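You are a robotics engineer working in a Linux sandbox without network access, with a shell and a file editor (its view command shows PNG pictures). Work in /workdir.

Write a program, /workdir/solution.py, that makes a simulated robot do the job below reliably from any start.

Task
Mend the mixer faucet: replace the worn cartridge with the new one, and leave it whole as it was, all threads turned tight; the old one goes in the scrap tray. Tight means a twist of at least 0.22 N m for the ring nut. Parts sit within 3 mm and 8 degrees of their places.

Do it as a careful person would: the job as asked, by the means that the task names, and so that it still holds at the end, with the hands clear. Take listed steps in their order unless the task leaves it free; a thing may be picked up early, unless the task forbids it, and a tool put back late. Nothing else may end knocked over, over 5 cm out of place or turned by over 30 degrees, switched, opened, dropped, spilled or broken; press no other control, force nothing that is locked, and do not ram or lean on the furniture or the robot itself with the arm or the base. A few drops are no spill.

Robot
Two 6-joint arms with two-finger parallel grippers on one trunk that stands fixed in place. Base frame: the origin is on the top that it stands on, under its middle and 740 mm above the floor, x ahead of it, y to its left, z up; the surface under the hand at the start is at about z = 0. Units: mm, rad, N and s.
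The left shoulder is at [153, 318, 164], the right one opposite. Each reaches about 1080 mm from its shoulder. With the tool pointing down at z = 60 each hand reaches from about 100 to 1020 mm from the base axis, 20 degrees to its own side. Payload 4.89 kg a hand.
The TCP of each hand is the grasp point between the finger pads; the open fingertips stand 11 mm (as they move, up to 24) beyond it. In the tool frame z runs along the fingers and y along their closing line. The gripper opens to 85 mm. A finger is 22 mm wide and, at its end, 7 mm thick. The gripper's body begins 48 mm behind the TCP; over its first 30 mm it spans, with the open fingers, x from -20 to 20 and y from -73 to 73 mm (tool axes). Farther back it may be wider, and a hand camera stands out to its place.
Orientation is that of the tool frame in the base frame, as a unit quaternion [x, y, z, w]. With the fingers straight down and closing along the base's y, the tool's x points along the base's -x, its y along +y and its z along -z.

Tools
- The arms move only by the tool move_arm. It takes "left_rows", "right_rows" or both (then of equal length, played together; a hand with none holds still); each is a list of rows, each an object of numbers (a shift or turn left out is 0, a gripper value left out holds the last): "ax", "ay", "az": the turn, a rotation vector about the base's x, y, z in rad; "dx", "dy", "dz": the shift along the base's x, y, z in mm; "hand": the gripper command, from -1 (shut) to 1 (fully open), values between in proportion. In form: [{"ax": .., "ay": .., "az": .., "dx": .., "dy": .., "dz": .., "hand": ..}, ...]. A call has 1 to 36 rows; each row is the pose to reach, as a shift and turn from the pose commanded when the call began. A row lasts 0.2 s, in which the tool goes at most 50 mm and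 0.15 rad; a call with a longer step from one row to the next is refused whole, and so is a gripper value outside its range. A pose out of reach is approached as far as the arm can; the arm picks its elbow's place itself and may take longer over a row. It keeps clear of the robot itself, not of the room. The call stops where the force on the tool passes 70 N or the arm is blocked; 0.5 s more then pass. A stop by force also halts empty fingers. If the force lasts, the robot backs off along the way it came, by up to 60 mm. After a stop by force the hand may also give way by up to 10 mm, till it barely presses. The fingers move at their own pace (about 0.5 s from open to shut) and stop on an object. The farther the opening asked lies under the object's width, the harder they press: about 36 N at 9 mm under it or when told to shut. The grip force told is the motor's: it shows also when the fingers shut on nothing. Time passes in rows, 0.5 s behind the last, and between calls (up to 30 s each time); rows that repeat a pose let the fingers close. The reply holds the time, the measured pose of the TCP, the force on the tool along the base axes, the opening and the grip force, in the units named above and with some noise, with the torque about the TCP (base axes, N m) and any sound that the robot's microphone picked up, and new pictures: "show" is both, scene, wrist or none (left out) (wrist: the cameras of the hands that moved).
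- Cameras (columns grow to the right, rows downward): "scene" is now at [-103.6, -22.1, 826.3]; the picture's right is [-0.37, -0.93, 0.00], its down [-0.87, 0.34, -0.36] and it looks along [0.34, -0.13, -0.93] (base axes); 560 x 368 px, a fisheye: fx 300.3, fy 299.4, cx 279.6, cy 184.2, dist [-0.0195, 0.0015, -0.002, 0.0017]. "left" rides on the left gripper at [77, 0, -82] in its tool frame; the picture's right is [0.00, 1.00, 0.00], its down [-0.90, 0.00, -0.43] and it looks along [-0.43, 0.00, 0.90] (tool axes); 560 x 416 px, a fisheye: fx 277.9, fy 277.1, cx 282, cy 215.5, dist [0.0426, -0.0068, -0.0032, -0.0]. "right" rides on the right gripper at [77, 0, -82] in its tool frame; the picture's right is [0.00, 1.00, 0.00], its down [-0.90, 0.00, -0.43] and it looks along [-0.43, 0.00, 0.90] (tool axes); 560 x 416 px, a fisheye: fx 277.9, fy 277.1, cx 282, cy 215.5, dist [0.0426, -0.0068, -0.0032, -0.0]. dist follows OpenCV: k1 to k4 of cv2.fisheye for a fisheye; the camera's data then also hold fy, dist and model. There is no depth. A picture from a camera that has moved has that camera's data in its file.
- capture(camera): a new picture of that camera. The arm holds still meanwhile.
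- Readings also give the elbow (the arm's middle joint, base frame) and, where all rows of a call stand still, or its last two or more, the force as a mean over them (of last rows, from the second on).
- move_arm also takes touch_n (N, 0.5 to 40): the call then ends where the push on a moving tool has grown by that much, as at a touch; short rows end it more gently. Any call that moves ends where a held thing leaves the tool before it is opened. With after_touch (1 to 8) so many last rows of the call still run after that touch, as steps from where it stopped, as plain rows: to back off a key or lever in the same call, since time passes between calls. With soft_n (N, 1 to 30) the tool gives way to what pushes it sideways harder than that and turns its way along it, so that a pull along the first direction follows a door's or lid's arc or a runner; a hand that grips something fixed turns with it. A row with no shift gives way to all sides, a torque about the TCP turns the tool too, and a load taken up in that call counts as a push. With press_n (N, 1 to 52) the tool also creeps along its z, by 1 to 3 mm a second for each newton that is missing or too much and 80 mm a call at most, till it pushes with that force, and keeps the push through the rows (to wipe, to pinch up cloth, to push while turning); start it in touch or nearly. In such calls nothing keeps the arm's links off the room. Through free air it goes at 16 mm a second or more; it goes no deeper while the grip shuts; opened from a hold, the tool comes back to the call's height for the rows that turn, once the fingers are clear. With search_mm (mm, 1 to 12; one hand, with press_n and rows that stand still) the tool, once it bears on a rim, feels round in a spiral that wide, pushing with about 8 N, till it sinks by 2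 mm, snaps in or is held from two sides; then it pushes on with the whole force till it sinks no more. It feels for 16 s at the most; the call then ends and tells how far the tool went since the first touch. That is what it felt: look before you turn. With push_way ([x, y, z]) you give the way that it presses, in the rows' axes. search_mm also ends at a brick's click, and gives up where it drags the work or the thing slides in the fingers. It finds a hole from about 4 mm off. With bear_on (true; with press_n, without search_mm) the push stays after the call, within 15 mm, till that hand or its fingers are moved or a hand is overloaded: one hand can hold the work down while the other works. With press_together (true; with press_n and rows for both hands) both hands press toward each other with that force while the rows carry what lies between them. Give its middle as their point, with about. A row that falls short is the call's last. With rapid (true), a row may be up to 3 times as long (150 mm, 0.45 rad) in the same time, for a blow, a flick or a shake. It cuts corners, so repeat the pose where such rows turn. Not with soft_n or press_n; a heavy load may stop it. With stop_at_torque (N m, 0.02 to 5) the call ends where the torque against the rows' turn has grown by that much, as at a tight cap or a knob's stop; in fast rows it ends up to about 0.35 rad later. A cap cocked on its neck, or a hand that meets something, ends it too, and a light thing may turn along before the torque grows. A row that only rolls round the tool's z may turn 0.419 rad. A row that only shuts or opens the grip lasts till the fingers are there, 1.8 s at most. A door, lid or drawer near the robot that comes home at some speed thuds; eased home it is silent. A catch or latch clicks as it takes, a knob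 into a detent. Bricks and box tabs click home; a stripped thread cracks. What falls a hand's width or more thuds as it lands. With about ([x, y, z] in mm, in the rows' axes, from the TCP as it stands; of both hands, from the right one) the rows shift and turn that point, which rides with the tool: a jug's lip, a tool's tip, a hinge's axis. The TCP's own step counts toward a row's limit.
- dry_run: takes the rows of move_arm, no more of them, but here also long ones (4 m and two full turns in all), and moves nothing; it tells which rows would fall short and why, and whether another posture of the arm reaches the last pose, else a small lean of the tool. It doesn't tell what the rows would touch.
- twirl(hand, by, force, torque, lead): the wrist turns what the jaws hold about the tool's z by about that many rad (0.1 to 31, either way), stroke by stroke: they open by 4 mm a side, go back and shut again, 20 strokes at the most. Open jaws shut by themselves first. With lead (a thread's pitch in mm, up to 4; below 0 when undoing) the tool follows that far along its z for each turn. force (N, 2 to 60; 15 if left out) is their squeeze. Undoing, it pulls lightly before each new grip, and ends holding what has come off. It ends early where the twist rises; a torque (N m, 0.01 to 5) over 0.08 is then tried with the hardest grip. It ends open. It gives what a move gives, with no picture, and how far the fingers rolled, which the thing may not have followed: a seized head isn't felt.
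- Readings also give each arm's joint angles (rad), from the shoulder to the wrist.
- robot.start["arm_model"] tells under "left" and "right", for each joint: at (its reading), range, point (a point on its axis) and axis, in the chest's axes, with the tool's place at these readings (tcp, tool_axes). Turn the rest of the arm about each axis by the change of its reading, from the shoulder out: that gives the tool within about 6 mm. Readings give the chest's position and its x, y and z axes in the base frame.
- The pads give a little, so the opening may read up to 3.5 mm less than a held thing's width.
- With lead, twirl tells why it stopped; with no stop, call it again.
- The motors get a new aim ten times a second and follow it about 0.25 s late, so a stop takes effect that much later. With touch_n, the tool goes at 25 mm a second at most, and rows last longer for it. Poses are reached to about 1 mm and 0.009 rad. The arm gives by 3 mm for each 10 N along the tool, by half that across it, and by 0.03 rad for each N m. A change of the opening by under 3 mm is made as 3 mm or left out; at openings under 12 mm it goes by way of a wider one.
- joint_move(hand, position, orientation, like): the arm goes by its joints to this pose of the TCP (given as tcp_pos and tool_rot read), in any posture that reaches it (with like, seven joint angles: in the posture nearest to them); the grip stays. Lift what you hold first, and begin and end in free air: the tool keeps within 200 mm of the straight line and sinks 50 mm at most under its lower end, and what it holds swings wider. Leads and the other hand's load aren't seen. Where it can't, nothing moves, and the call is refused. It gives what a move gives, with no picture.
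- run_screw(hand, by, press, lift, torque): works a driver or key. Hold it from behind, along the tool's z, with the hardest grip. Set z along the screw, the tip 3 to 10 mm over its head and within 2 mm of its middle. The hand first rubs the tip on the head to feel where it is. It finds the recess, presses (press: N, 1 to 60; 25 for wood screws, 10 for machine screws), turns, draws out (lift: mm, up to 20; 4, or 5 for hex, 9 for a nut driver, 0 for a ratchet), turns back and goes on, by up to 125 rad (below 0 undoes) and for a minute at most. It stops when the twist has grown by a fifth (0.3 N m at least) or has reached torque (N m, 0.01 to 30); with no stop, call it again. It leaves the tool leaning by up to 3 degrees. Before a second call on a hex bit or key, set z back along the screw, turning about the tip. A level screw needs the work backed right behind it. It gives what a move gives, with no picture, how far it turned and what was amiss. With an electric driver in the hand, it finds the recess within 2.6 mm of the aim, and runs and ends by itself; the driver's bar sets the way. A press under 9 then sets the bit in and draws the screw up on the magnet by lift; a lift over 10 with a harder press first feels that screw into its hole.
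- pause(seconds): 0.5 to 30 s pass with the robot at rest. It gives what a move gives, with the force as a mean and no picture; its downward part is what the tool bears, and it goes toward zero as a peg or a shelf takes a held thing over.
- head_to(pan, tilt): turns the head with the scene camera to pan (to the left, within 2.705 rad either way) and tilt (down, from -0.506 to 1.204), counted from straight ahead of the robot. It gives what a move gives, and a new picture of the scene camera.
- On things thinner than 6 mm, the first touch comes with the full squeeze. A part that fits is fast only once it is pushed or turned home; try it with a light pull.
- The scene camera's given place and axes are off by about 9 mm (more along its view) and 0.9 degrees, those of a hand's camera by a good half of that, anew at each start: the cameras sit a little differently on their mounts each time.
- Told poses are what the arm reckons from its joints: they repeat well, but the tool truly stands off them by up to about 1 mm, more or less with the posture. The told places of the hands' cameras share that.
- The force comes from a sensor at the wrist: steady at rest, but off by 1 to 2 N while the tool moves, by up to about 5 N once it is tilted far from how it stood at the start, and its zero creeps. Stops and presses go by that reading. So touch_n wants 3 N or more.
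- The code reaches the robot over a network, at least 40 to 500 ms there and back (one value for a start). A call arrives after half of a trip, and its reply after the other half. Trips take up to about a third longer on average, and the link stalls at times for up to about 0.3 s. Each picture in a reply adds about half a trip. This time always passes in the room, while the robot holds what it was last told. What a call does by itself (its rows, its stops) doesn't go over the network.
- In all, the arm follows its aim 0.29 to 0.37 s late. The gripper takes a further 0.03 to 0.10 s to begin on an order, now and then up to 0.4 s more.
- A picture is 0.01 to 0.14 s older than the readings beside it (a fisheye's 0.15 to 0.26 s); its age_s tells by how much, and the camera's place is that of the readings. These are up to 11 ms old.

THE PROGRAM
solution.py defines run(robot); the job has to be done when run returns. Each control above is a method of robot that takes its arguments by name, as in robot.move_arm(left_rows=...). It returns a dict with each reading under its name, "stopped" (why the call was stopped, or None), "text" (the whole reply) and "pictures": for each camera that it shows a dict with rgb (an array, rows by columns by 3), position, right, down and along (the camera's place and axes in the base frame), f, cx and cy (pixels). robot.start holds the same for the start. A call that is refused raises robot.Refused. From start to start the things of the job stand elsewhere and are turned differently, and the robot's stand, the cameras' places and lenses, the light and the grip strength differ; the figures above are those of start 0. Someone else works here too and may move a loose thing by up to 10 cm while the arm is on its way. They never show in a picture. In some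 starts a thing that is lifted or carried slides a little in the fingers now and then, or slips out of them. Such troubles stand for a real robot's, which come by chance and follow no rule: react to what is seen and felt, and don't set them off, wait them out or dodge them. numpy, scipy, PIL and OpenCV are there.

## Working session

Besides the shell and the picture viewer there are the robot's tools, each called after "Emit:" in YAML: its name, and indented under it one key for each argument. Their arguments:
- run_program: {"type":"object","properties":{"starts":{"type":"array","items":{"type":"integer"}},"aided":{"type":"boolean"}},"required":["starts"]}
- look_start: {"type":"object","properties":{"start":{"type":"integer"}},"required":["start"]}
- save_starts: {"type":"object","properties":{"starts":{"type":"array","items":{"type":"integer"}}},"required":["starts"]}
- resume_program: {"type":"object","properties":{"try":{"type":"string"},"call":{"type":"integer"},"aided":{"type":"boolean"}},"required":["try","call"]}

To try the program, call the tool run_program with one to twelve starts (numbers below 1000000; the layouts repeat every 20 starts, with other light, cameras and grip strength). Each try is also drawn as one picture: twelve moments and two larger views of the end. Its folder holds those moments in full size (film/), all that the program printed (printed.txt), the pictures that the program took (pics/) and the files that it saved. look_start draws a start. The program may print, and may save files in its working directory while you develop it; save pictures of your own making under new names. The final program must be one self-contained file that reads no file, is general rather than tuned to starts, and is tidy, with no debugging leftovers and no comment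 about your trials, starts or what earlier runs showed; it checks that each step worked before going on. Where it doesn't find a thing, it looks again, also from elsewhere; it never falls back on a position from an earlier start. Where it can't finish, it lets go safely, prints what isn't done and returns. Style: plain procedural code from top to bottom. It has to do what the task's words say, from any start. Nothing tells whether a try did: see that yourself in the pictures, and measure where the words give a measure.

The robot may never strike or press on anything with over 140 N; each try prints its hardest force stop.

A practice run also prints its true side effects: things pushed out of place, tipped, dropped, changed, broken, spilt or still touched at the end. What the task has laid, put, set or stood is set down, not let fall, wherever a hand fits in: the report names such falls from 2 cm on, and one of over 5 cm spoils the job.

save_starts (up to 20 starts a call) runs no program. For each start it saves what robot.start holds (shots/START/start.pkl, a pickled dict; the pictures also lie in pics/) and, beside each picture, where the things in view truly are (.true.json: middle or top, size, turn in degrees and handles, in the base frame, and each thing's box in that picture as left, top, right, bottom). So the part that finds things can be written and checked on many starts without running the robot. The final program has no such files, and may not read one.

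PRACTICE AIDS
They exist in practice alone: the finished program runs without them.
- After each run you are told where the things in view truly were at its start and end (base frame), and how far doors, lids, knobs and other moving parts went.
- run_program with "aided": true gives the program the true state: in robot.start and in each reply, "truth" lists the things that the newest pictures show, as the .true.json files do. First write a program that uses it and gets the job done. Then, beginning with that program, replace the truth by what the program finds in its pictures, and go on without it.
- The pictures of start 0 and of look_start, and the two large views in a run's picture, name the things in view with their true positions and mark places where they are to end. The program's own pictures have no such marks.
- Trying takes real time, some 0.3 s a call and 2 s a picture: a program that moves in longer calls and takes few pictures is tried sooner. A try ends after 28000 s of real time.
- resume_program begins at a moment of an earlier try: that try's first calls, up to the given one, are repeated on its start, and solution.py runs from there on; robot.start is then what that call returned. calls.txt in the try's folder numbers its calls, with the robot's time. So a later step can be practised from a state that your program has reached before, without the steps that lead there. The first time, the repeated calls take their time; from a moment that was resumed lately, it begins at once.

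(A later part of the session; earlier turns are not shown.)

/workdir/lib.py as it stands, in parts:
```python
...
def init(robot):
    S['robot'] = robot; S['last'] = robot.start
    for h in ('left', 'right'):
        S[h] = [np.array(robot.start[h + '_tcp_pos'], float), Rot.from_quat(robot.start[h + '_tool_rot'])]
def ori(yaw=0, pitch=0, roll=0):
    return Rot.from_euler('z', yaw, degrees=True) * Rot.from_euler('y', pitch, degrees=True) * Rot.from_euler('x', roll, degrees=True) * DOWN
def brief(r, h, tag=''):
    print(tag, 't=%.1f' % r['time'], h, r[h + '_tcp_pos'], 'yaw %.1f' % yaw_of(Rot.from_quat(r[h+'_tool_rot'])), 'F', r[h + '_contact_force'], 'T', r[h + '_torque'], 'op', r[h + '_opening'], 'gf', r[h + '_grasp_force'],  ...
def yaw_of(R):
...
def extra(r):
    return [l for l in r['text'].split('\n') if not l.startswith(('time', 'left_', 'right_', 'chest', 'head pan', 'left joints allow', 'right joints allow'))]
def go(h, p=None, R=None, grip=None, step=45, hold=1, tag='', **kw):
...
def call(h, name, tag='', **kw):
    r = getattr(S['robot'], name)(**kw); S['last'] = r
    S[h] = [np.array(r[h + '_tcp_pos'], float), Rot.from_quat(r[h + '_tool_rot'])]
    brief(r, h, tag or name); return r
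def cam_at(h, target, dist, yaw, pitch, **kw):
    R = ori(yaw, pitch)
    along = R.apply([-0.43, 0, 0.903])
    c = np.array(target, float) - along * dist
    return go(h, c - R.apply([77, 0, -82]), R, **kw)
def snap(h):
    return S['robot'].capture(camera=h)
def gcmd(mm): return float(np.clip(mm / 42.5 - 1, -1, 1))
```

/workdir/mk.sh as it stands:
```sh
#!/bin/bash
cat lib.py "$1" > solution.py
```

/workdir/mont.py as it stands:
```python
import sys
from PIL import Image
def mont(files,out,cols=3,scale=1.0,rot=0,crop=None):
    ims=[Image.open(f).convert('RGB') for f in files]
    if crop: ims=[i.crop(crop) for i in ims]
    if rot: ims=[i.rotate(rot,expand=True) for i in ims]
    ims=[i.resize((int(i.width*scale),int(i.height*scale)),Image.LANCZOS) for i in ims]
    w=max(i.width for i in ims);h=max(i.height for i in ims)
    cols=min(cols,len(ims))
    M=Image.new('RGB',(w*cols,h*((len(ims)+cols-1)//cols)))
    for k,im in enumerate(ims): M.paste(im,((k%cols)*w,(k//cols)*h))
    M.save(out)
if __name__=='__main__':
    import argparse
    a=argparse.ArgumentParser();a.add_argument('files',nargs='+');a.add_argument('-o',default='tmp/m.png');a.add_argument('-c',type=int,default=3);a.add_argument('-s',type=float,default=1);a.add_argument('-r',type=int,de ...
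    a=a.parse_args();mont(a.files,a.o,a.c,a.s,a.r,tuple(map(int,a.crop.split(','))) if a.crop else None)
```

View /workdir/tmp/a.png

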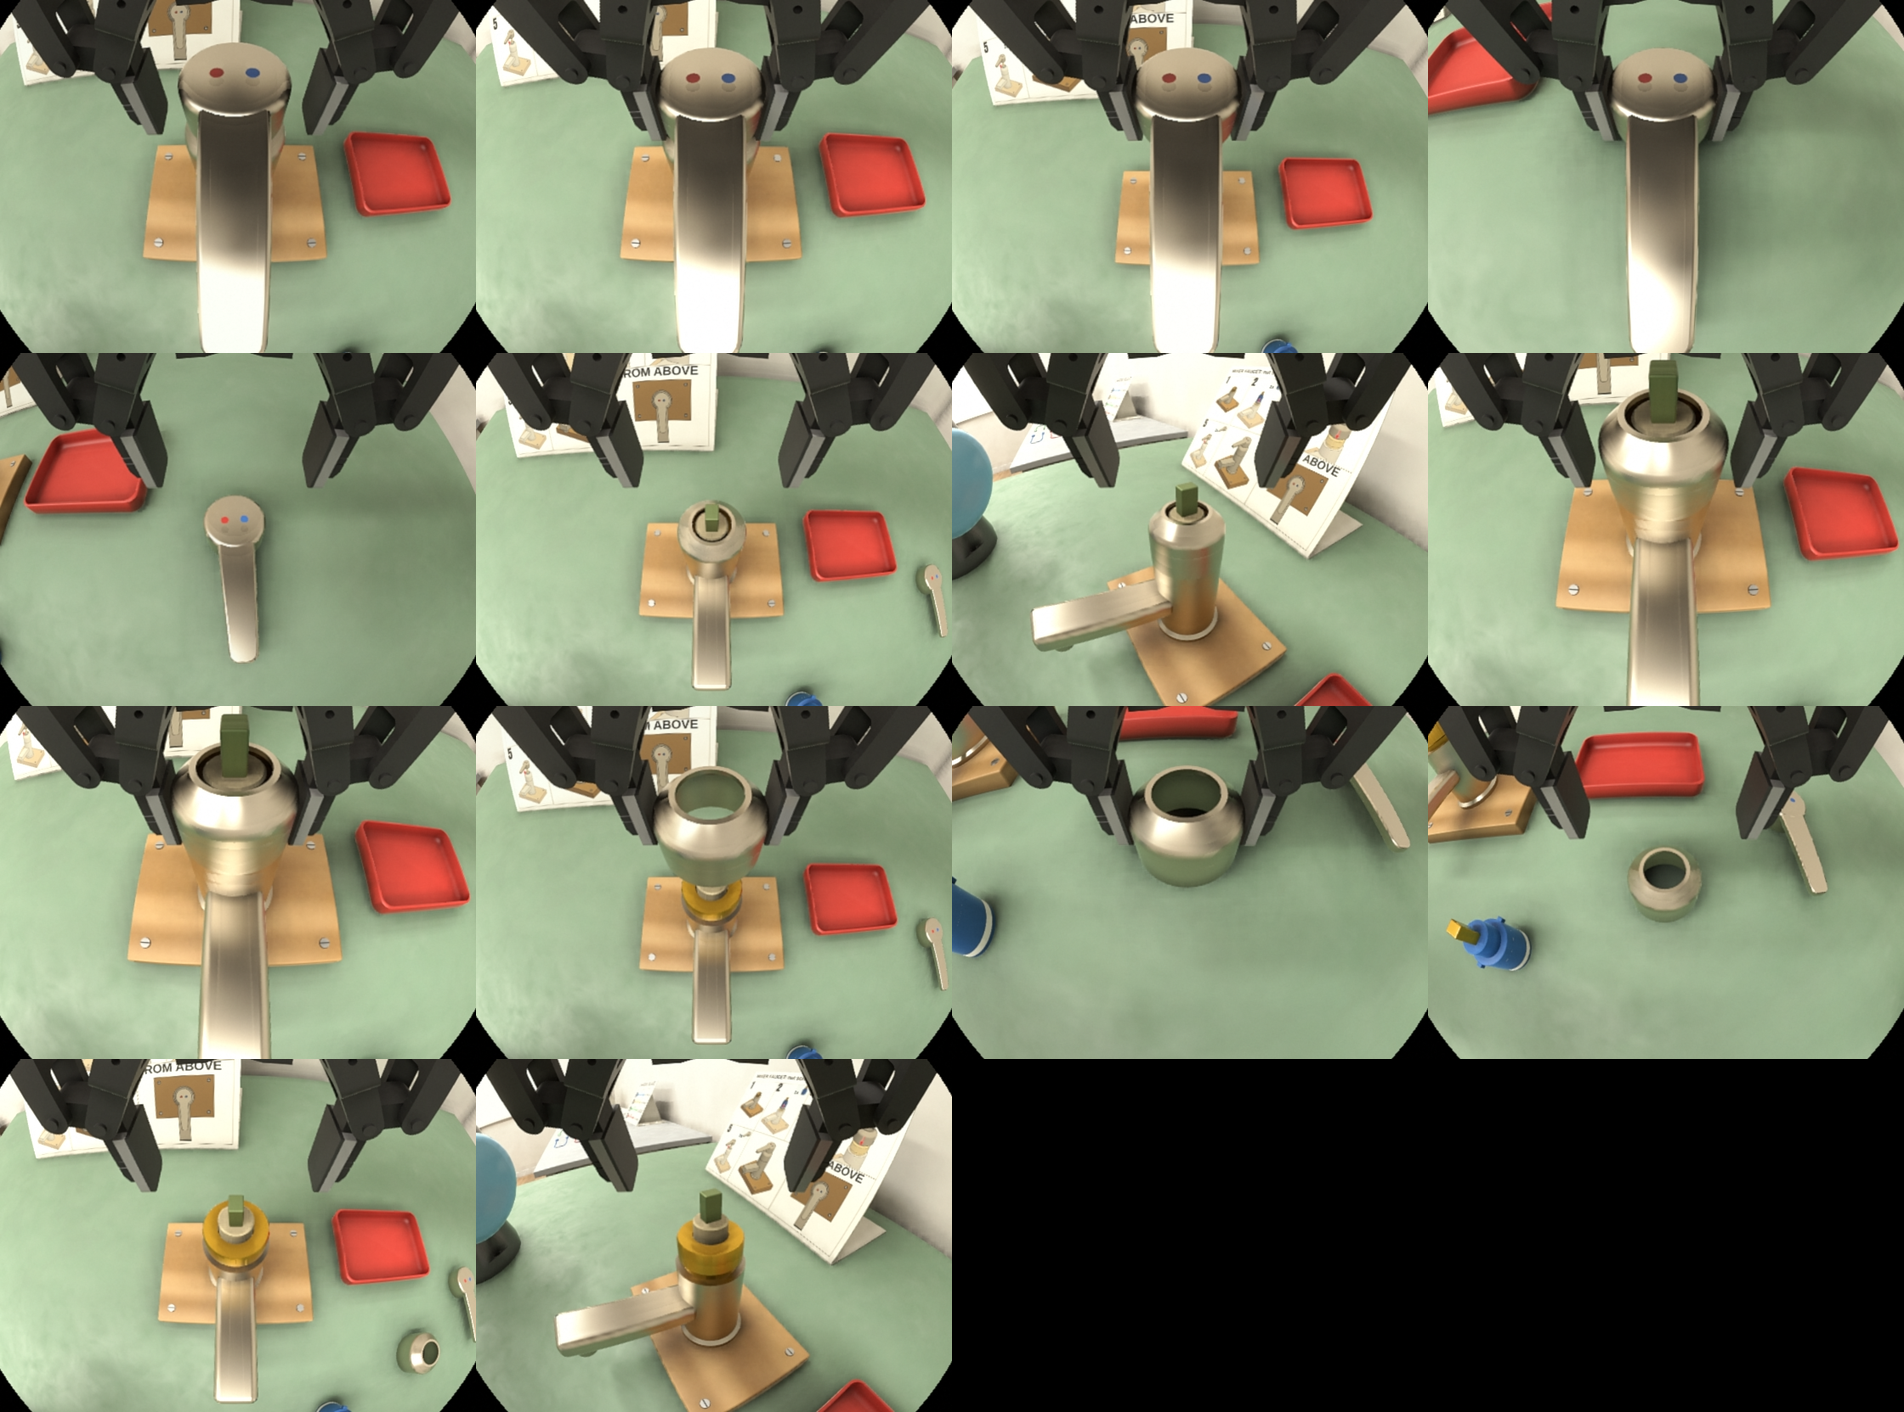

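```bash
cd /workdir; cat >> lib.py <<'EOF'
def truth(r, names=None):
    for o in r.get('truth', []):
        if names is None or any(n in o['name'] for n in names):
            print('   TRUE', {k: v for k, v in o.items() if k != 'box'})
EOF
cat > e3.py <<'EOF'
def run(robot):
    init(robot)
    h='right'
    X,Y=370,130
    truth(snap(h))
    go(h,[X,Y,134],ori(0),grip=gcmd(62),step=20); snap(h)
    go(h,grip=-1,hold=0,tag='grip'); truth(snap(h),['nut'])
    for i in range(4):
        r=call(h,'twirl',hand=h,by=-6.28,force=40,lead=-1.5)
        truth(snap(h),['nut'])
        if r['right_grasp_force']>5: break
EOF
./mk.sh e3.py
```

```text
(no output)
```

Emit:
resume_program:
  try: "003_start4"
  call: 56
  aided: true

```text
start 4: the program ran to its end; ended at 241 s after 13 calls; force stops 0; side effects: none; picture: runs/004_start4/film.png
truly, at the start (base frame, mm): new cartridge middle [194.0, 24.0, 36.0], turned -19.0 degrees; faucet lever middle [332.0, 130.0, 156.0], turned -90.0 degrees; faucet dome middle [370.0, 130.0, 124.0], turned -90.0 degrees; scrap top [400.0, -70.0, 4.0], turned -90.0 degrees; leaflet middle [677.0, 332.0, 133.0], turned -93.0 degrees; scrap tray middle [400.0, -70.0, 11.0], turned -90.0 degrees
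truly, at the end (base frame, mm): new cartridge middle [194.0, 24.0, 36.0], turned -19.0 degrees; faucet lever middle [296.0, -222.0, 13.0], turned -86.0 degrees; ring nut middle [370.0, 130.0, 126.0], turned -124.0 degrees; faucet dome middle [249.0, -100.0, 19.0], turned -89.0 degrees; worn cartridge middle [370.0, 130.0, 126.0], turned -90.0 degrees; scrap top [400.0, -70.0, 4.0], turned -90.0 degrees; scrap tray middle [400.0, -70.0, 11.0], turned -90.0 degrees; leaflet middle [677.0, 332.0, 133.0], turned -93.0 degrees
 'size': [46.0, 121.0, 25.0], 'yaw': -86.0, 'tilt': 0, 'foot_top_z': [0.0, 25.0]}
   TRUE {'name': 'ring nut', 'centre': [370.0, 130.0, 121.0], 'size': [48.0, 48.0, 17.0], 'yaw': -90.0, 'tilt': 0, 'foot_top_z': [113.0, 129.0]}
   TRUE {'name': 'faucet dome', 'centre': [249.0, -100.0, 19.0], 'size': [54.0, 54.0, 38.0], 'yaw': -89.0, 'tilt': 0, 'foot_top_z': [0.0, 38.0]}
   TRUE {'name': 'worn cartridge', 'centre': [370.0, 130.0, 126.0], 'size': [40.0, 35.0, 72.0], 'yaw': -90.0, 'tilt': 0, 'foot_top_z': [90.0, 162.0]}
   TRUE {'name': 'scrap', 'top': [400.0, -70.0, 4.0], 'size': [134.0, 94.0], 'yaw': -90.0}
   TRUE {'name': 'scrap tray', 'centre': [400.0, -70.0, 11.0], 'size': [140.0, 100.0, 22.0], 'yaw': -90.0, 'tilt': 0, 'foot_top_z': [0.0, 22.0]}
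   TRUE {'name': 'leaflet', 'centre': [677.0, 332.0, 133.0], 'size': [420.0, 193.0, 265.0], 'yaw': -93.0, 'tilt': 0, 'foot_top_z': [0.0, 265.0]}
 t=88.5 right [370.2, 130.3, 134.5] yaw 0.2 F [-0.1, 0.7, 1.0] T [-0.1, 0.01, -0.02] op 62.8 gf 0.0 stop None []
grip t=90.8 right [370.3, 129.8, 134.7] yaw 0.2 F [0.1, 0.2, 0.9] T [0.29, -0.08, 0.07] op 47.6 gf 40.1 stop None []
   TRUE {'name': 'ring nut', 'centre': [370.0, 130.0, 121.0], 'size': [48.0, 48.0, 17.0], 'yaw': -90.0, 'tilt': 0, 'foot_top_z': [113.0, 129.0]}
twirl t=117.9 right [369.8, 130.1, 136.2] yaw -179.9 F [-0.3, 0.0, 0.1] T [0.01, 0.0, -0.02] op 70.8 gf 0.0 stop None ['fingers rolled: -6.283', 'strokes: 3']
   TRUE {'name': 'ring nut', 'centre': [370.0, 130.0, 123.0], 'size': [48.0, 48.0, 17.0], 'yaw': -90.0, 'tilt': 0, 'foot_top_z': [114.0, 131.0]}
twirl t=155.2 right [369.9, 129.9, 137.7] yaw 179.9 F [-0.1, -0.3, -0.5] T [0.03, 0.02, -0.01] op 70.8 gf 0.1 stop None ['fingers rolled: -6.283', 'strokes: 3']
   TRUE {'name': 'ring nut', 'centre': [370.0, 130.0, 124.0], 'size': [48.0, 48.0, 17.0], 'yaw': -90.0, 'tilt': 0, 'foot_top_z': [116.0, 132.0]}
twirl t=191.7 right [370.0, 129.8, 139.4] yaw 179.4 F [0.0, -0.8, -1.2] T [0.11, 0.02, -0.01] op 70.8 gf 0.1 stop None ['fingers rolled: -6.283', 'strokes: 3']
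   TRUE {'name': 'ring nut', 'centre': [370.0, 130.0, 126.0], 'size': [48.0, 48.0, 17.0], 'yaw': -91.0, 'tilt': 0, 'foot_top_z': [117.0, 134.0]}
twirl t=240.4 right [370.1, 129.7, 141.7] yaw 180.0 F [-0.1, -0.5, -0.6] T [0.07, 0.03, -0.01] op 70.4 gf 0.0 stop None ['fingers rolled: -6.283', 'strokes: 5']
   TRUE {'name': 'ring nut', 'centre': [370.0, 130.0, 126.0], 'size': [48.0, 48.0, 17.0], 'yaw': -124.0, 'tilt': 0, 'foot_top_z': [117.0, 134.0]}
```

```bash
cd /workdir; R=runs/004_start4; cat $R/calls.txt | tail -14;  python3 mont.py $(ls $R/pics/*right.png | tail -n 6) -r 180 -c 3 -s 1 -o tmp/a.png
```

```text
56 86.3 s move_arm
57 86.5 s capture
58 88.5 s move_arm
59 88.7 s capture
60 90.8 s move_arm
61 91.0 s capture
62 117.9 s twirl
63 118.2 s capture
64 155.2 s twirl
65 155.4 s capture
66 191.7 s twirl
67 191.9 s capture
68 240.4 s twirl
69 240.6 s capture
```

View /workdir/tmp/a.png

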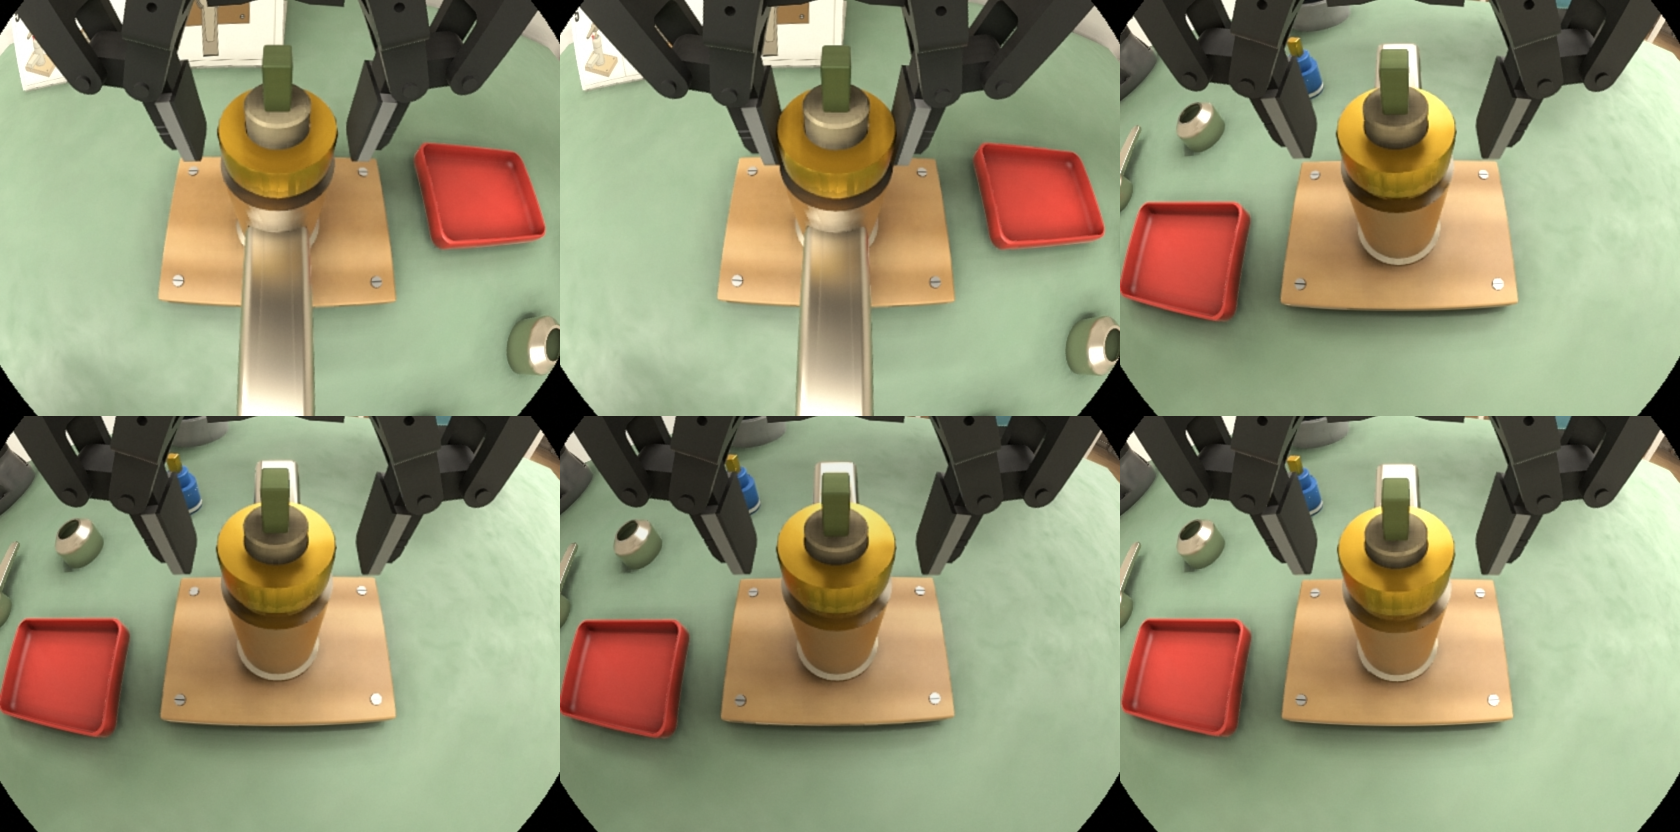

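```bash
cd /workdir; cat > e4.py <<'EOF'
def run(robot):
    init(robot)
    h='right'
    X,Y=370,130
    go(h,[X,Y,139],ori(90),step=20)
    go(h,[X,Y,139],ori(0),step=20)
    go(h,grip=-1,hold=0,tag='grip'); truth(snap(h),['nut'])
    for dz in (2,4,7):
        r=go(h,[X,Y,139+dz],step=2,hold=2,tag='lift')
    if r['right_contact_force'][2]<-8:
        go(h,[X,Y,139]); return
    go(h,[X,Y,215]); truth(snap(h),['nut'])
    go(h,[250,-200,215]); 
    go(h,[250,-200,40]); 
    go(h,[250,-200,5],touch_n=4,step=4,tag='down'); truth(snap(h),['nut'])
    go(h,grip=gcmd(75),hold=0); 
    go(h,[250,-200,100]); snap(h)
    go(h,[250,-200,220]); 
    go(h,[X,Y,200]); snap(h)
    cam_at('right', [370,130,125], 150, 60, -20); snap('right')
    go(h,[X,Y,200],ori(0),grip=gcmd(45))
    go(h,[X,Y,153],step=20); snap(h)
    go(h,grip=-1,hold=0,tag='grip'); truth(snap(h),['worn'])
    for dz in (2,4,6,9,12,16,20,30,40):
        go(h,[X,Y,153+dz],step=2,hold=2,tag='lift')
    go(h,[X,Y,230]); truth(snap(h),['worn'])
    go(h,[400,-70,230]);
    go(h,[400,-70,85]);
    go(h,[400,-70,55],touch_n=4,step=4,tag='down'); truth(snap(h),['worn'])
    go(h,grip=gcmd(60),hold=0); 
    go(h,[400,-70,220]); truth(snap(h),['worn'])
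    go(h,[X,Y,170],grip=1); snap(h)
    go(h,[X,Y,170],ori(90)); snap(h)
    go(h,[X,Y+60,170],ori(90)); snap(h)
    go(h,[X,Y,200],ori(0))
EOF
./mk.sh e4.py
```

```text
(no output)
```

Emit:
resume_program:
  try: "004_start4"
  call: 69
  aided: true

```text
start 4: the program ran to its end; ended at 320 s after 51 calls; force stops 0; side effects: none; picture: runs/005_start4/film.png
truly, at the start (base frame, mm): new cartridge middle [194.0, 24.0, 36.0], turned -19.0 degrees; faucet lever middle [332.0, 130.0, 156.0], turned -90.0 degrees; faucet dome middle [370.0, 130.0, 124.0], turned -90.0 degrees; scrap top [400.0, -70.0, 4.0], turned -90.0 degrees; leaflet middle [677.0, 332.0, 133.0], turned -93.0 degrees; scrap tray middle [400.0, -70.0, 11.0], turned -90.0 degrees
truly, at the end (base frame, mm): new cartridge middle [194.0, 24.0, 36.0], turned -19.0 degrees; faucet lever middle [294.0, -223.0, 9.0], turned -85.0 degrees; ring nut middle [248.0, -200.0, 16.0], turned -127.0 degrees; faucet dome middle [249.0, -100.0, 19.0], turned -89.0 degrees; worn cartridge middle [400.0, -70.0, 40.0], turned -90.0 degrees; scrap top [400.0, -70.0, 4.0], turned -90.0 degrees; scrap tray middle [400.0, -70.0, 11.0], turned -90.0 degrees; leaflet middle [677.0, 332.0, 133.0], turned -93.0 degrees
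1 F [-0.3, -0.9, -15.6] T [0.12, -0.04, -0.03] op 23.9 gf 41.3 stop None []
lift t=290.3 right [370.0, 129.6, 168.8] yaw -0.1 F [0.3, -0.2, -15.0] T [0.06, 0.04, -0.03] op 23.9 gf 40.3 stop None []
lift t=292.0 right [369.7, 129.2, 173.5] yaw -0.1 F [-0.4, -0.9, -15.8] T [0.11, -0.03, -0.02] op 23.9 gf 40.9 stop None []
lift t=294.3 right [370.2, 129.6, 182.2] yaw -0.1 F [-0.1, -0.4, -19.6] T [0.12, -0.1, -0.02] op 23.9 gf 40.6 stop None []
lift t=296.6 right [370.4, 129.9, 193.3] yaw -0.1 F [-0.9, 0.2, -1.3] T [-0.03, -0.1, -0.01] op 23.9 gf 40.9 stop None []
 t=297.8 right [370.4, 129.7, 230.4] yaw -0.1 F [-0.6, -0.9, -1.2] T [0.11, -0.07, -0.02] op 23.9 gf 40.8 stop None []
   TRUE {'name': 'worn cartridge', 'centre': [370.0, 130.0, 202.0], 'size': [40.0, 35.0, 72.0], 'yaw': -90.0, 'tilt': 0, 'foot_top_z': [167.0, 238.0]}
 t=300.3 right [400.0, -70.6, 229.8] yaw -0.1 F [-0.8, -0.6, -1.8] T [0.08, -0.09, -0.02] op 23.9 gf 41.0 stop None []
 t=302.2 right [399.8, -70.0, 85.5] yaw 0.0 F [-0.2, -0.5, -0.9] T [0.06, 0.01, 0.01] op 23.9 gf 40.4 stop None []
down t=304.4 right [399.9, -70.1, 67.5] yaw 0.0 F [0.5, -0.8, -0.6] T [0.13, 0.04, 0.01] op 23.9 gf 41.1 stop stopped in row 7 (right hand): the force on the tool changed by as much as was asked; the commanded pose now lies on the row's line, as far along as the tool got ["stopped in row 7 (right hand): the force on the tool changed by as much as was asked; the commanded pose now lies on the row's line, as far along as the tool got"]
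   TRUE {'name': 'worn cartridge', 'centre': [400.0, -70.0, 40.0], 'size': [40.0, 35.0, 72.0], 'yaw': -90.0, 'tilt': 0, 'foot_top_z': [4.0, 76.0]}
 t=306.0 right [399.9, -70.1, 67.4] yaw -0.1 F [0.3, -0.7, -1.3] T [0.1, 0.06, 0.0] op 60.5 gf 0.0 stop None []
 t=307.9 right [399.8, -70.2, 219.7] yaw -0.1 F [-0.5, -0.6, -0.6] T [0.08, -0.05, -0.03] op 60.5 gf 0.0 stop None []
   TRUE {'name': 'worn cartridge', 'centre': [400.0, -70.0, 40.0], 'size': [40.0, 35.0, 72.0], 'yaw': -90.0, 'tilt': 0, 'foot_top_z': [4.0, 76.0]}
 t=310.3 right [370.3, 129.6, 170.1] yaw 0.0 F [-0.5, -1.1, -1.4] T [0.14, -0.06, -0.02] op 85.1 gf 0.0 stop None []
 t=314.1 right [370.1, 129.5, 169.7] yaw 89.7 F [-0.5, -1.2, -0.6] T [0.2, -0.04, -0.01] op 85.1 gf 0.1 stop None []
 t=316.0 right [370.4, 190.2, 170.3] yaw 89.7 F [-0.9, -0.5, -0.9] T [0.08, -0.1, -0.01] op 85.1 gf 0.0 stop None []
 t=319.8 right [370.3, 130.0, 200.1] yaw -0.1 F [0.0, -0.8, -0.7] T [0.12, 0.03, -0.03] op 85.1 gf 0.2 stop None []
```

```bash
cd /workdir; R=runs/005_start4; head -28 $R/printed.txt | cut -c1-170;  python3 mont.py $(ls $R/pics/*right.png | tail -n 14) -r 180 -c 4 -s .85 -o tmp/a.png; ls $R/pics/*right.png | tail -n 14 | xargs -n1 basename | tr '\n' ' '
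```

```text
 t=244.2 right [370.0, 130.0, 139.4] yaw 90.2 F [-0.6, -1.3, -1.3] T [0.19, -0.08, 0.0] op 70.4 gf 0.0 stop None []
 t=247.8 right [370.0, 130.0, 139.1] yaw 0.3 F [-0.5, -0.5, -1.1] T [0.09, -0.04, -0.01] op 70.4 gf 0.1 stop None []
grip t=249.9 right [370.1, 129.8, 139.5] yaw 0.3 F [0.0, -0.7, -0.6] T [0.1, 0.05, 0.0] op 47.6 gf 40.1 stop None []
   TRUE {'name': 'ring nut', 'centre': [370.0, 130.0, 126.0], 'size': [48.0, 48.0, 17.0], 'yaw': -124.0, 'tilt': 0, 'foot_top_z': [117.0, 134.0]}
lift t=251.8 right [370.1, 129.9, 141.3] yaw 0.3 F [0.3, -0.5, -1.6] T [0.09, 0.06, -0.01] op 47.6 gf 41.0 stop None []
lift t=253.3 right [370.2, 129.7, 143.0] yaw 0.3 F [-0.3, -0.2, -1.4] T [0.04, -0.03, -0.01] op 47.6 gf 41.1 stop None []
lift t=255.0 right [369.9, 129.8, 146.5] yaw 0.3 F [0.0, -0.3, -1.8] T [0.04, 0.03, -0.03] op 47.6 gf 40.7 stop None []
 t=256.4 right [370.2, 130.0, 215.4] yaw 0.3 F [-0.1, -0.8, -0.9] T [0.12, 0.01, -0.05] op 47.6 gf 40.7 stop None []
   TRUE {'name': 'ring nut', 'centre': [370.0, 130.0, 202.0], 'size': [48.0, 48.0, 17.0], 'yaw': -124.0, 'tilt': 0, 'foot_top_z': [193.0, 210.0]}
 t=259.5 right [249.7, -200.0, 215.2] yaw 0.3 F [-0.1, -0.2, -1.7] T [0.03, 0.02, -0.01] op 47.6 gf 40.8 stop None []
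 t=261.4 right [249.7, -200.1, 40.4] yaw 0.3 F [-1.2, -1.0, -0.7] T [0.14, -0.1, 0.0] op 47.6 gf 40.5 stop None []
down t=262.7 right [249.9, -199.9, 37.0] yaw 0.3 F [-1.0, 0.0, -1.6] T [-0.01, -0.13, -0.01] op 47.6 gf 40.3 stop stopped in row 3 (right hand): the force on the tool cha
   TRUE {'name': 'ring nut', 'centre': [250.0, -200.0, 24.0], 'size': [48.0, 48.0, 17.0], 'yaw': -124.0, 'tilt': 5, 'foot_top_z': [12.0, 35.0]}
 t=264.4 right [249.9, -199.9, 37.2] yaw 0.3 F [-1.0, -0.1, -1.2] T [0.02, -0.14, -0.01] op 75.7 gf 0.1 stop None []
 t=265.9 right [250.3, -200.9, 100.5] yaw 0.3 F [0.0, -0.7, -1.8] T [0.09, 0.02, 0.0] op 75.7 gf 0.0 stop None []
 t=267.9 right [250.3, -200.2, 220.0] yaw 0.3 F [-0.7, -0.4, -0.1] T [0.05, -0.09, -0.02] op 75.7 gf 0.1 stop None []
 t=270.6 right [369.6, 129.9, 200.1] yaw 0.3 F [-0.8, -1.3, -1.0] T [0.18, -0.1, -0.02] op 75.7 gf 0.0 stop None []
 t=273.7 right [366.9, 123.9, 179.9] yaw 59.8 F [-0.9, -0.8, -0.7] T [0.14, -0.13, -0.02] op 75.7 gf 0.0 stop None []
 t=276.7 right [370.0, 129.3, 200.2] yaw -0.1 F [-0.4, -0.9, -0.8] T [0.11, -0.04, -0.02] op 45.5 gf 0.0 stop None []
 t=278.4 right [370.2, 129.6, 153.0] yaw -0.1 F [-0.9, -1.1, -0.7] T [0.14, -0.09, -0.01] op 45.5 gf 0.1 stop None []
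grip t=280.2 right [370.1, 129.8, 153.5] yaw -0.1 F [-0.2, -0.8, -0.1] T [0.0, 0.05, -0.02] op 23.9 gf 41.3 stop None []
   TRUE {'name': 'worn cartridge', 'centre': [370.0, 130.0, 126.0], 'size': [40.0, 35.0, 72.0], 'yaw': -90.0, 'tilt': 0, 'foot_top_z': [90.0, 162.0]}
lift t=282.1 right [370.1, 129.8, 153.5] yaw -0.1 F [0.0, -1.3, -6.2] T [0.25, -0.06, 0.0] op 23.9 gf 40.6 stop None []
lift t=283.6 right [370.1, 129.8, 153.5] yaw -0.1 F [0.5, -0.9, -12.3] T [0.1, 0.04, -0.04] op 23.9 gf 40.8 stop None []
lift t=285.2 right [370.2, 129.6, 154.7] yaw -0.1 F [-0.7, -0.6, -15.2] T [0.07, -0.09, -0.05] op 23.9 gf 40.7 stop None []
lift t=286.9 right [370.0, 129.6, 157.5] yaw -0.1 F [-0.4, -1.1, -16.2] T [0.17, -0.1, -0.03] op 23.9 gf 40.5 stop None []
lift t=288.6 right [370.0, 129.6, 160.5] yaw -0.1 F [-0.3, -0.9, -15.6] T [0.12, -0.04, -0.03] op 23.9 gf 41.3 stop None []
lift t=290.3 right [370.0, 129.6, 168.8] yaw -0.1 F [0.3, -0.2, -15.0] T [0.06, 0.04, -0.03] op 23.9 gf 40.3 stop None []
095_right.png 101_right.png 105_right.png 108_right.png 112_right.png 114_right.png 117_right.png 119_right.png 132_right.png 136_right.png 139_right.png 141_right.png 144_right.png 146_right.png 
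```

View /workdir/tmp/a.png

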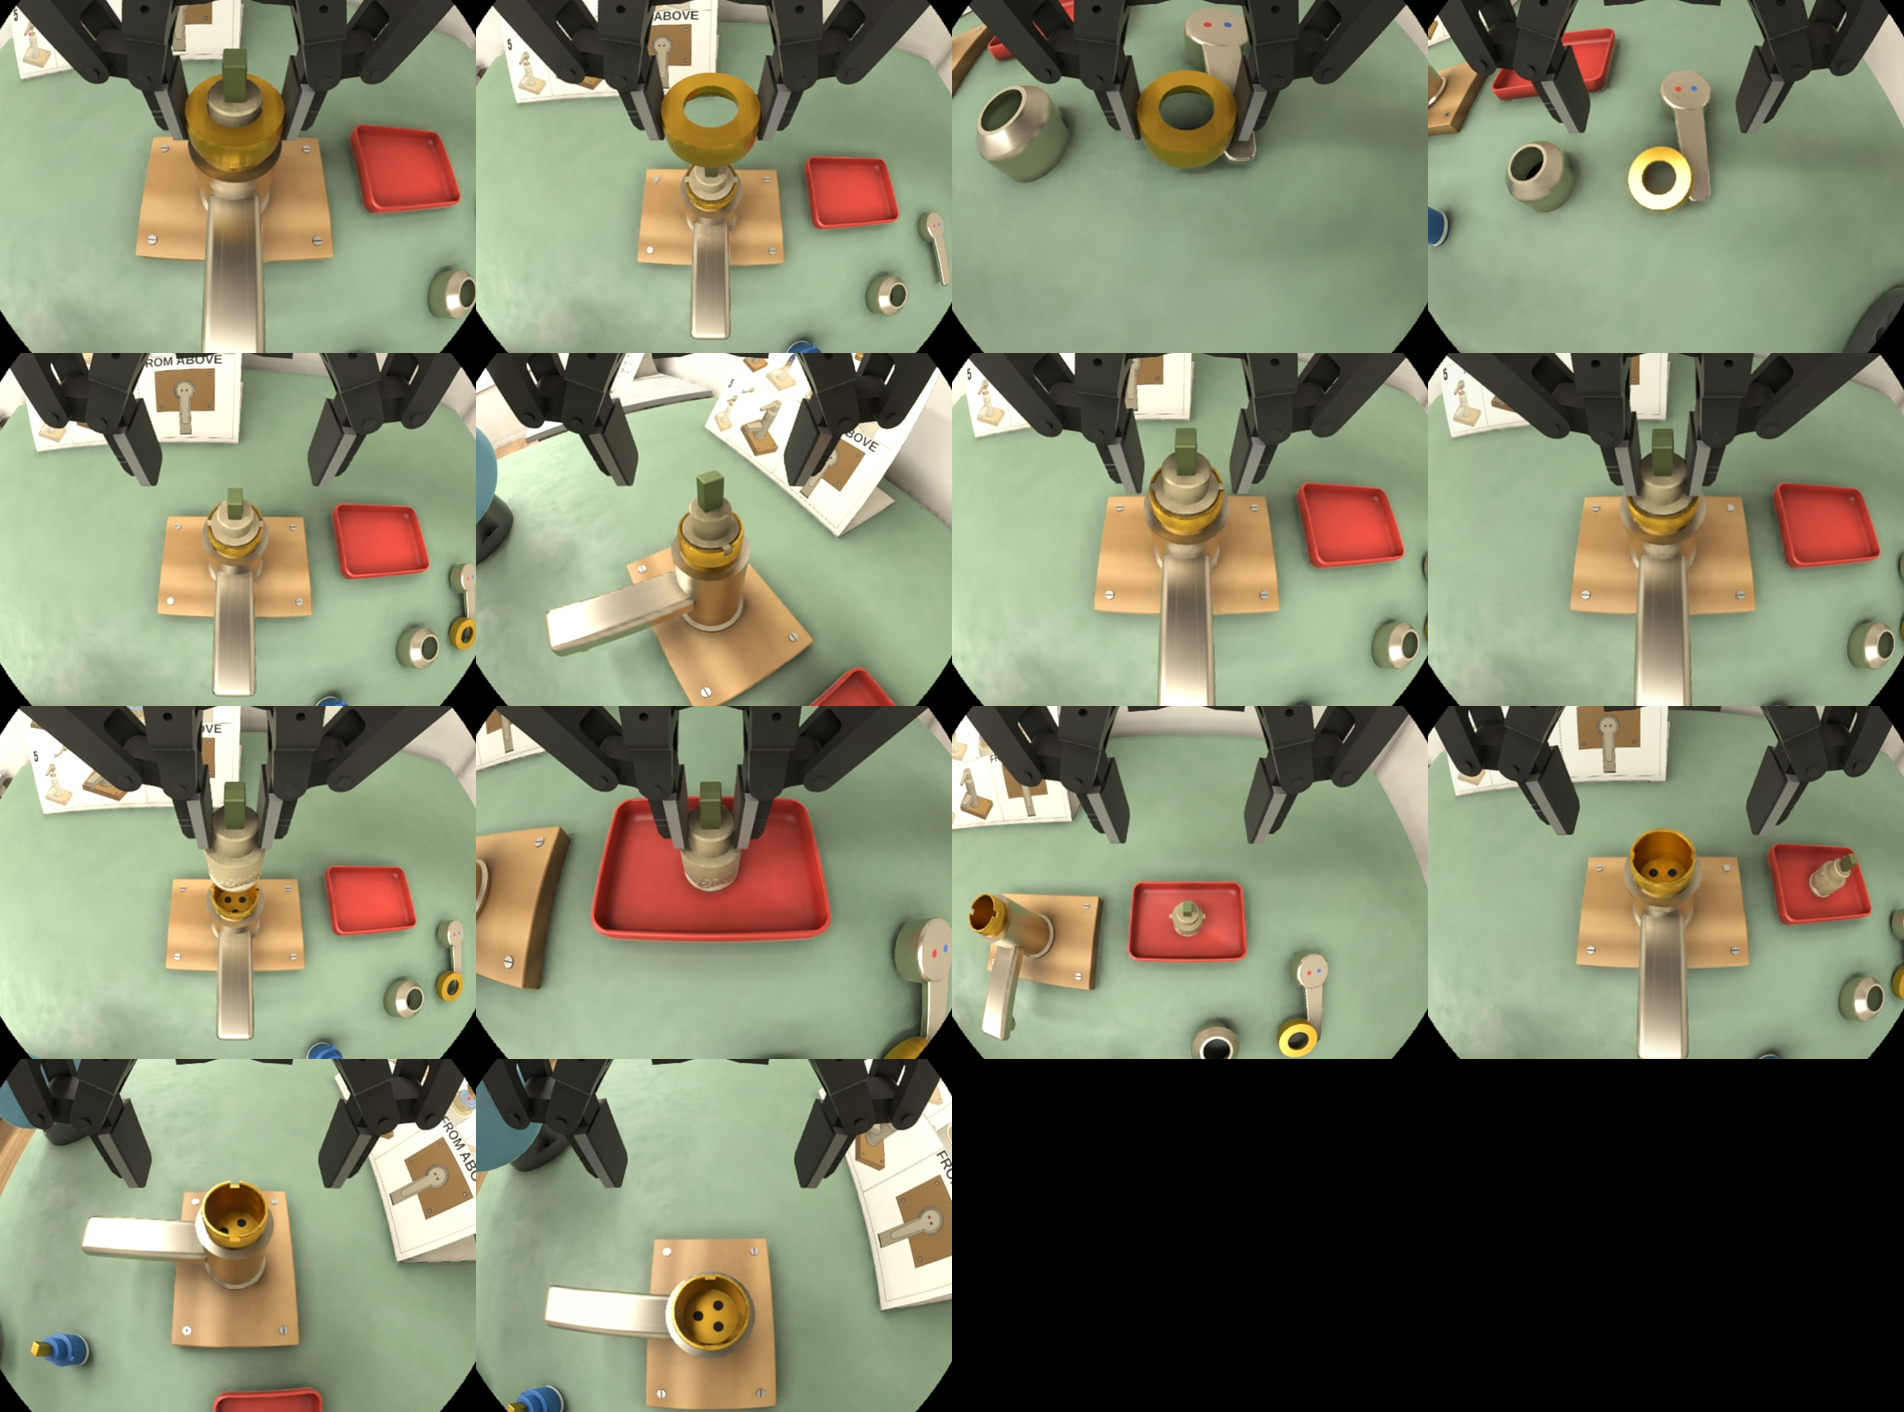

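```bash
cd /workdir; cat > viz.py <<'EOF'
import json, numpy as np, cv2
def load(f):
    c=json.load(open(f.replace('.png','.json')))
    for k in ('position','right','down','along','dist'): c[k]=np.array(c[k],float)
    c['rgb']=cv2.imread(f)[:,:,::-1].copy(); return c
def project(c,P):
    P=np.asarray(P,float)-c['position']
    x,y,z=P@c['right'],P@c['down'],P@c['along']
    r=np.hypot(x,y)+1e-9; t=np.arctan2(r,z); k=c['dist']; t2=t*t
    d=t*(1+t2*(k[0]+t2*(k[1]+t2*(k[2]+t2*k[3]))))/r
    return np.stack([c['cx']+c['f']*d*x,c['cy']+c['fy']*d*y],-1)
def plane(c,o,u,v,half,res):
    n=int(2*half/res); g=(np.arange(n)-(n-1)/2)*res
    P=np.array(o,float)+g[None,:,None]*np.array(u,float)+g[:,None,None]*np.array(v,float)
    m=project(c,P).astype(np.float32)
    return cv2.remap(c['rgb'],m[...,0],m[...,1],cv2.INTER_CUBIC)
def top(c,x,y,z,half,res): return plane(c,[x,y,z],[0,-1,0],[-1,0,0],half,res)
def save(f,ims,cols=None):
    cols=cols or len(ims); h=max(i.shape[0] for i in ims); w=max(i.shape[1] for i in ims)
    M=np.zeros((h*((len(ims)+cols-1)//cols),w*cols,3),np.uint8)
    for k,i in enumerate(ims):
        if i.ndim==2: i=np.dstack([i]*3)
        M[(k//cols)*h:(k//cols)*h+i.shape[0],(k%cols)*w:(k%cols)*w+i.shape[1]]=i
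    cv2.imwrite(f,M[:,:,::-1])
EOF
python3 - <<'EOF'
from viz import *
P='runs/005_start4/pics/'
ims=[top(load(P+'146_right.png'),370,130,124,30,0.12),top(load(P+'144_right.png'),370,130,124,30,0.12),top(load(P+'108_right.png'),370,130,124,30,0.12)]
P='runs/002_start4/pics/'
ims+=[top(load(P+f'0{k}_right.png'),194,24,33,30,0.12) for k in (25,28,30)]
save('tmp/a.png',ims,3)
EOF
```

```text
(no output)
```

View /workdir/tmp/a.png

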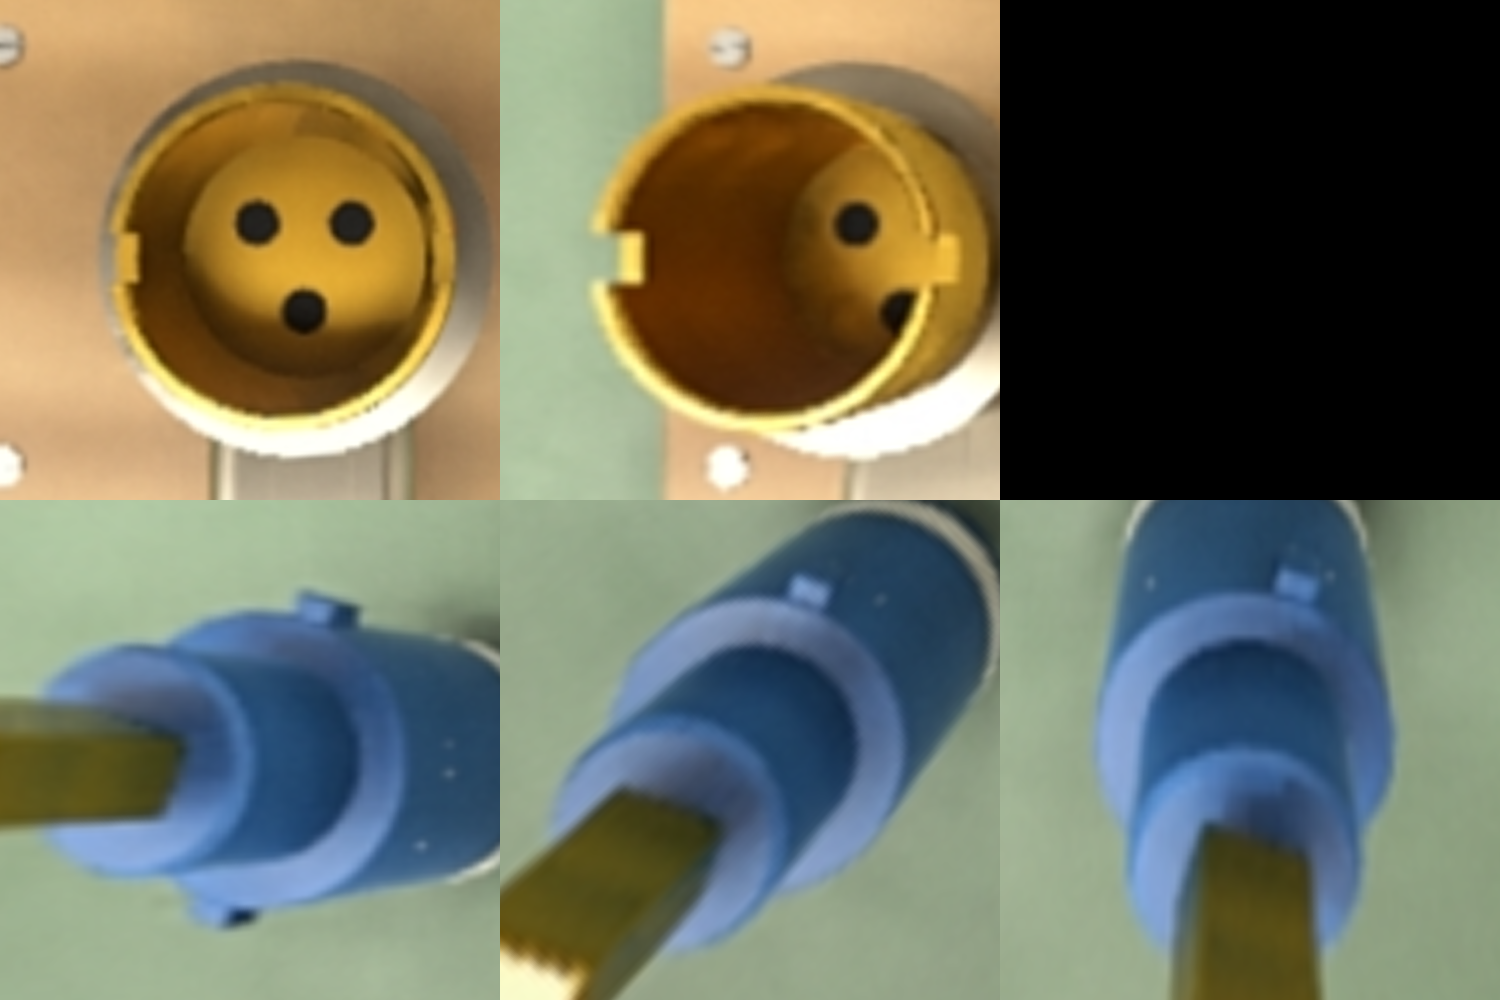

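```bash
cd /workdir; python3 - <<'EOF'
s=open('lib.py').read()
s=s.replace("'stop', r['stopped'], extra(r))","'STOP' if r['stopped'] else '', [e[:150] for e in extra(r)] or '')")
open('lib.py','w').write(s)
EOF
cat > e5.py <<'EOF'
def run(robot):
    init(robot)
    h='right'
    X,Y=370,130
    cx,cy,cyaw=194,24,-19
    go(h,[cx,cy,200],ori(cyaw+12),grip=gcmd(40))
    go(h,[cx+2,cy+2,79],step=30); snap(h)
    go(h,grip=-1,hold=0,tag='grip'); truth(snap(h),['new'])
    go(h,grip=gcmd(35),hold=0)
    go(h,R=ori(cyaw+12+90))
    go(h,grip=-1,hold=0,tag='grip'); truth(snap(h),['new'])
    go(h,[cx,cy,200])
    go(h,[330,-20,420],ori(0))
    go('left',[330,330,250],ori(-90,-60))
    go('left',[330,120,300],ori(-90,-100)); snap('left')
    go('left',[330,330,250],ori(-90,-60))
    go('left',[150,300,200],ori(-110,-60)); snap('left')
    go('left',[400,450,400],ori(0))
    go(h,[X,Y,230],ori(0)); truth(snap(h),['new'])
    go(h,[X,Y,208],step=10)
    go(h,[X,Y,190],step=2,touch_n=4);  truth(snap(h),['new'])
    for z in (195,190,185,180,175,172,169,166,163,160):
        r=go(h,[X,Y,z],step=2,hold=2)
        if r['right_contact_force'][2]>35: break
    truth(snap(h),['new'])
EOF
./mk.sh e5.py
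```

```text
(no output)
```

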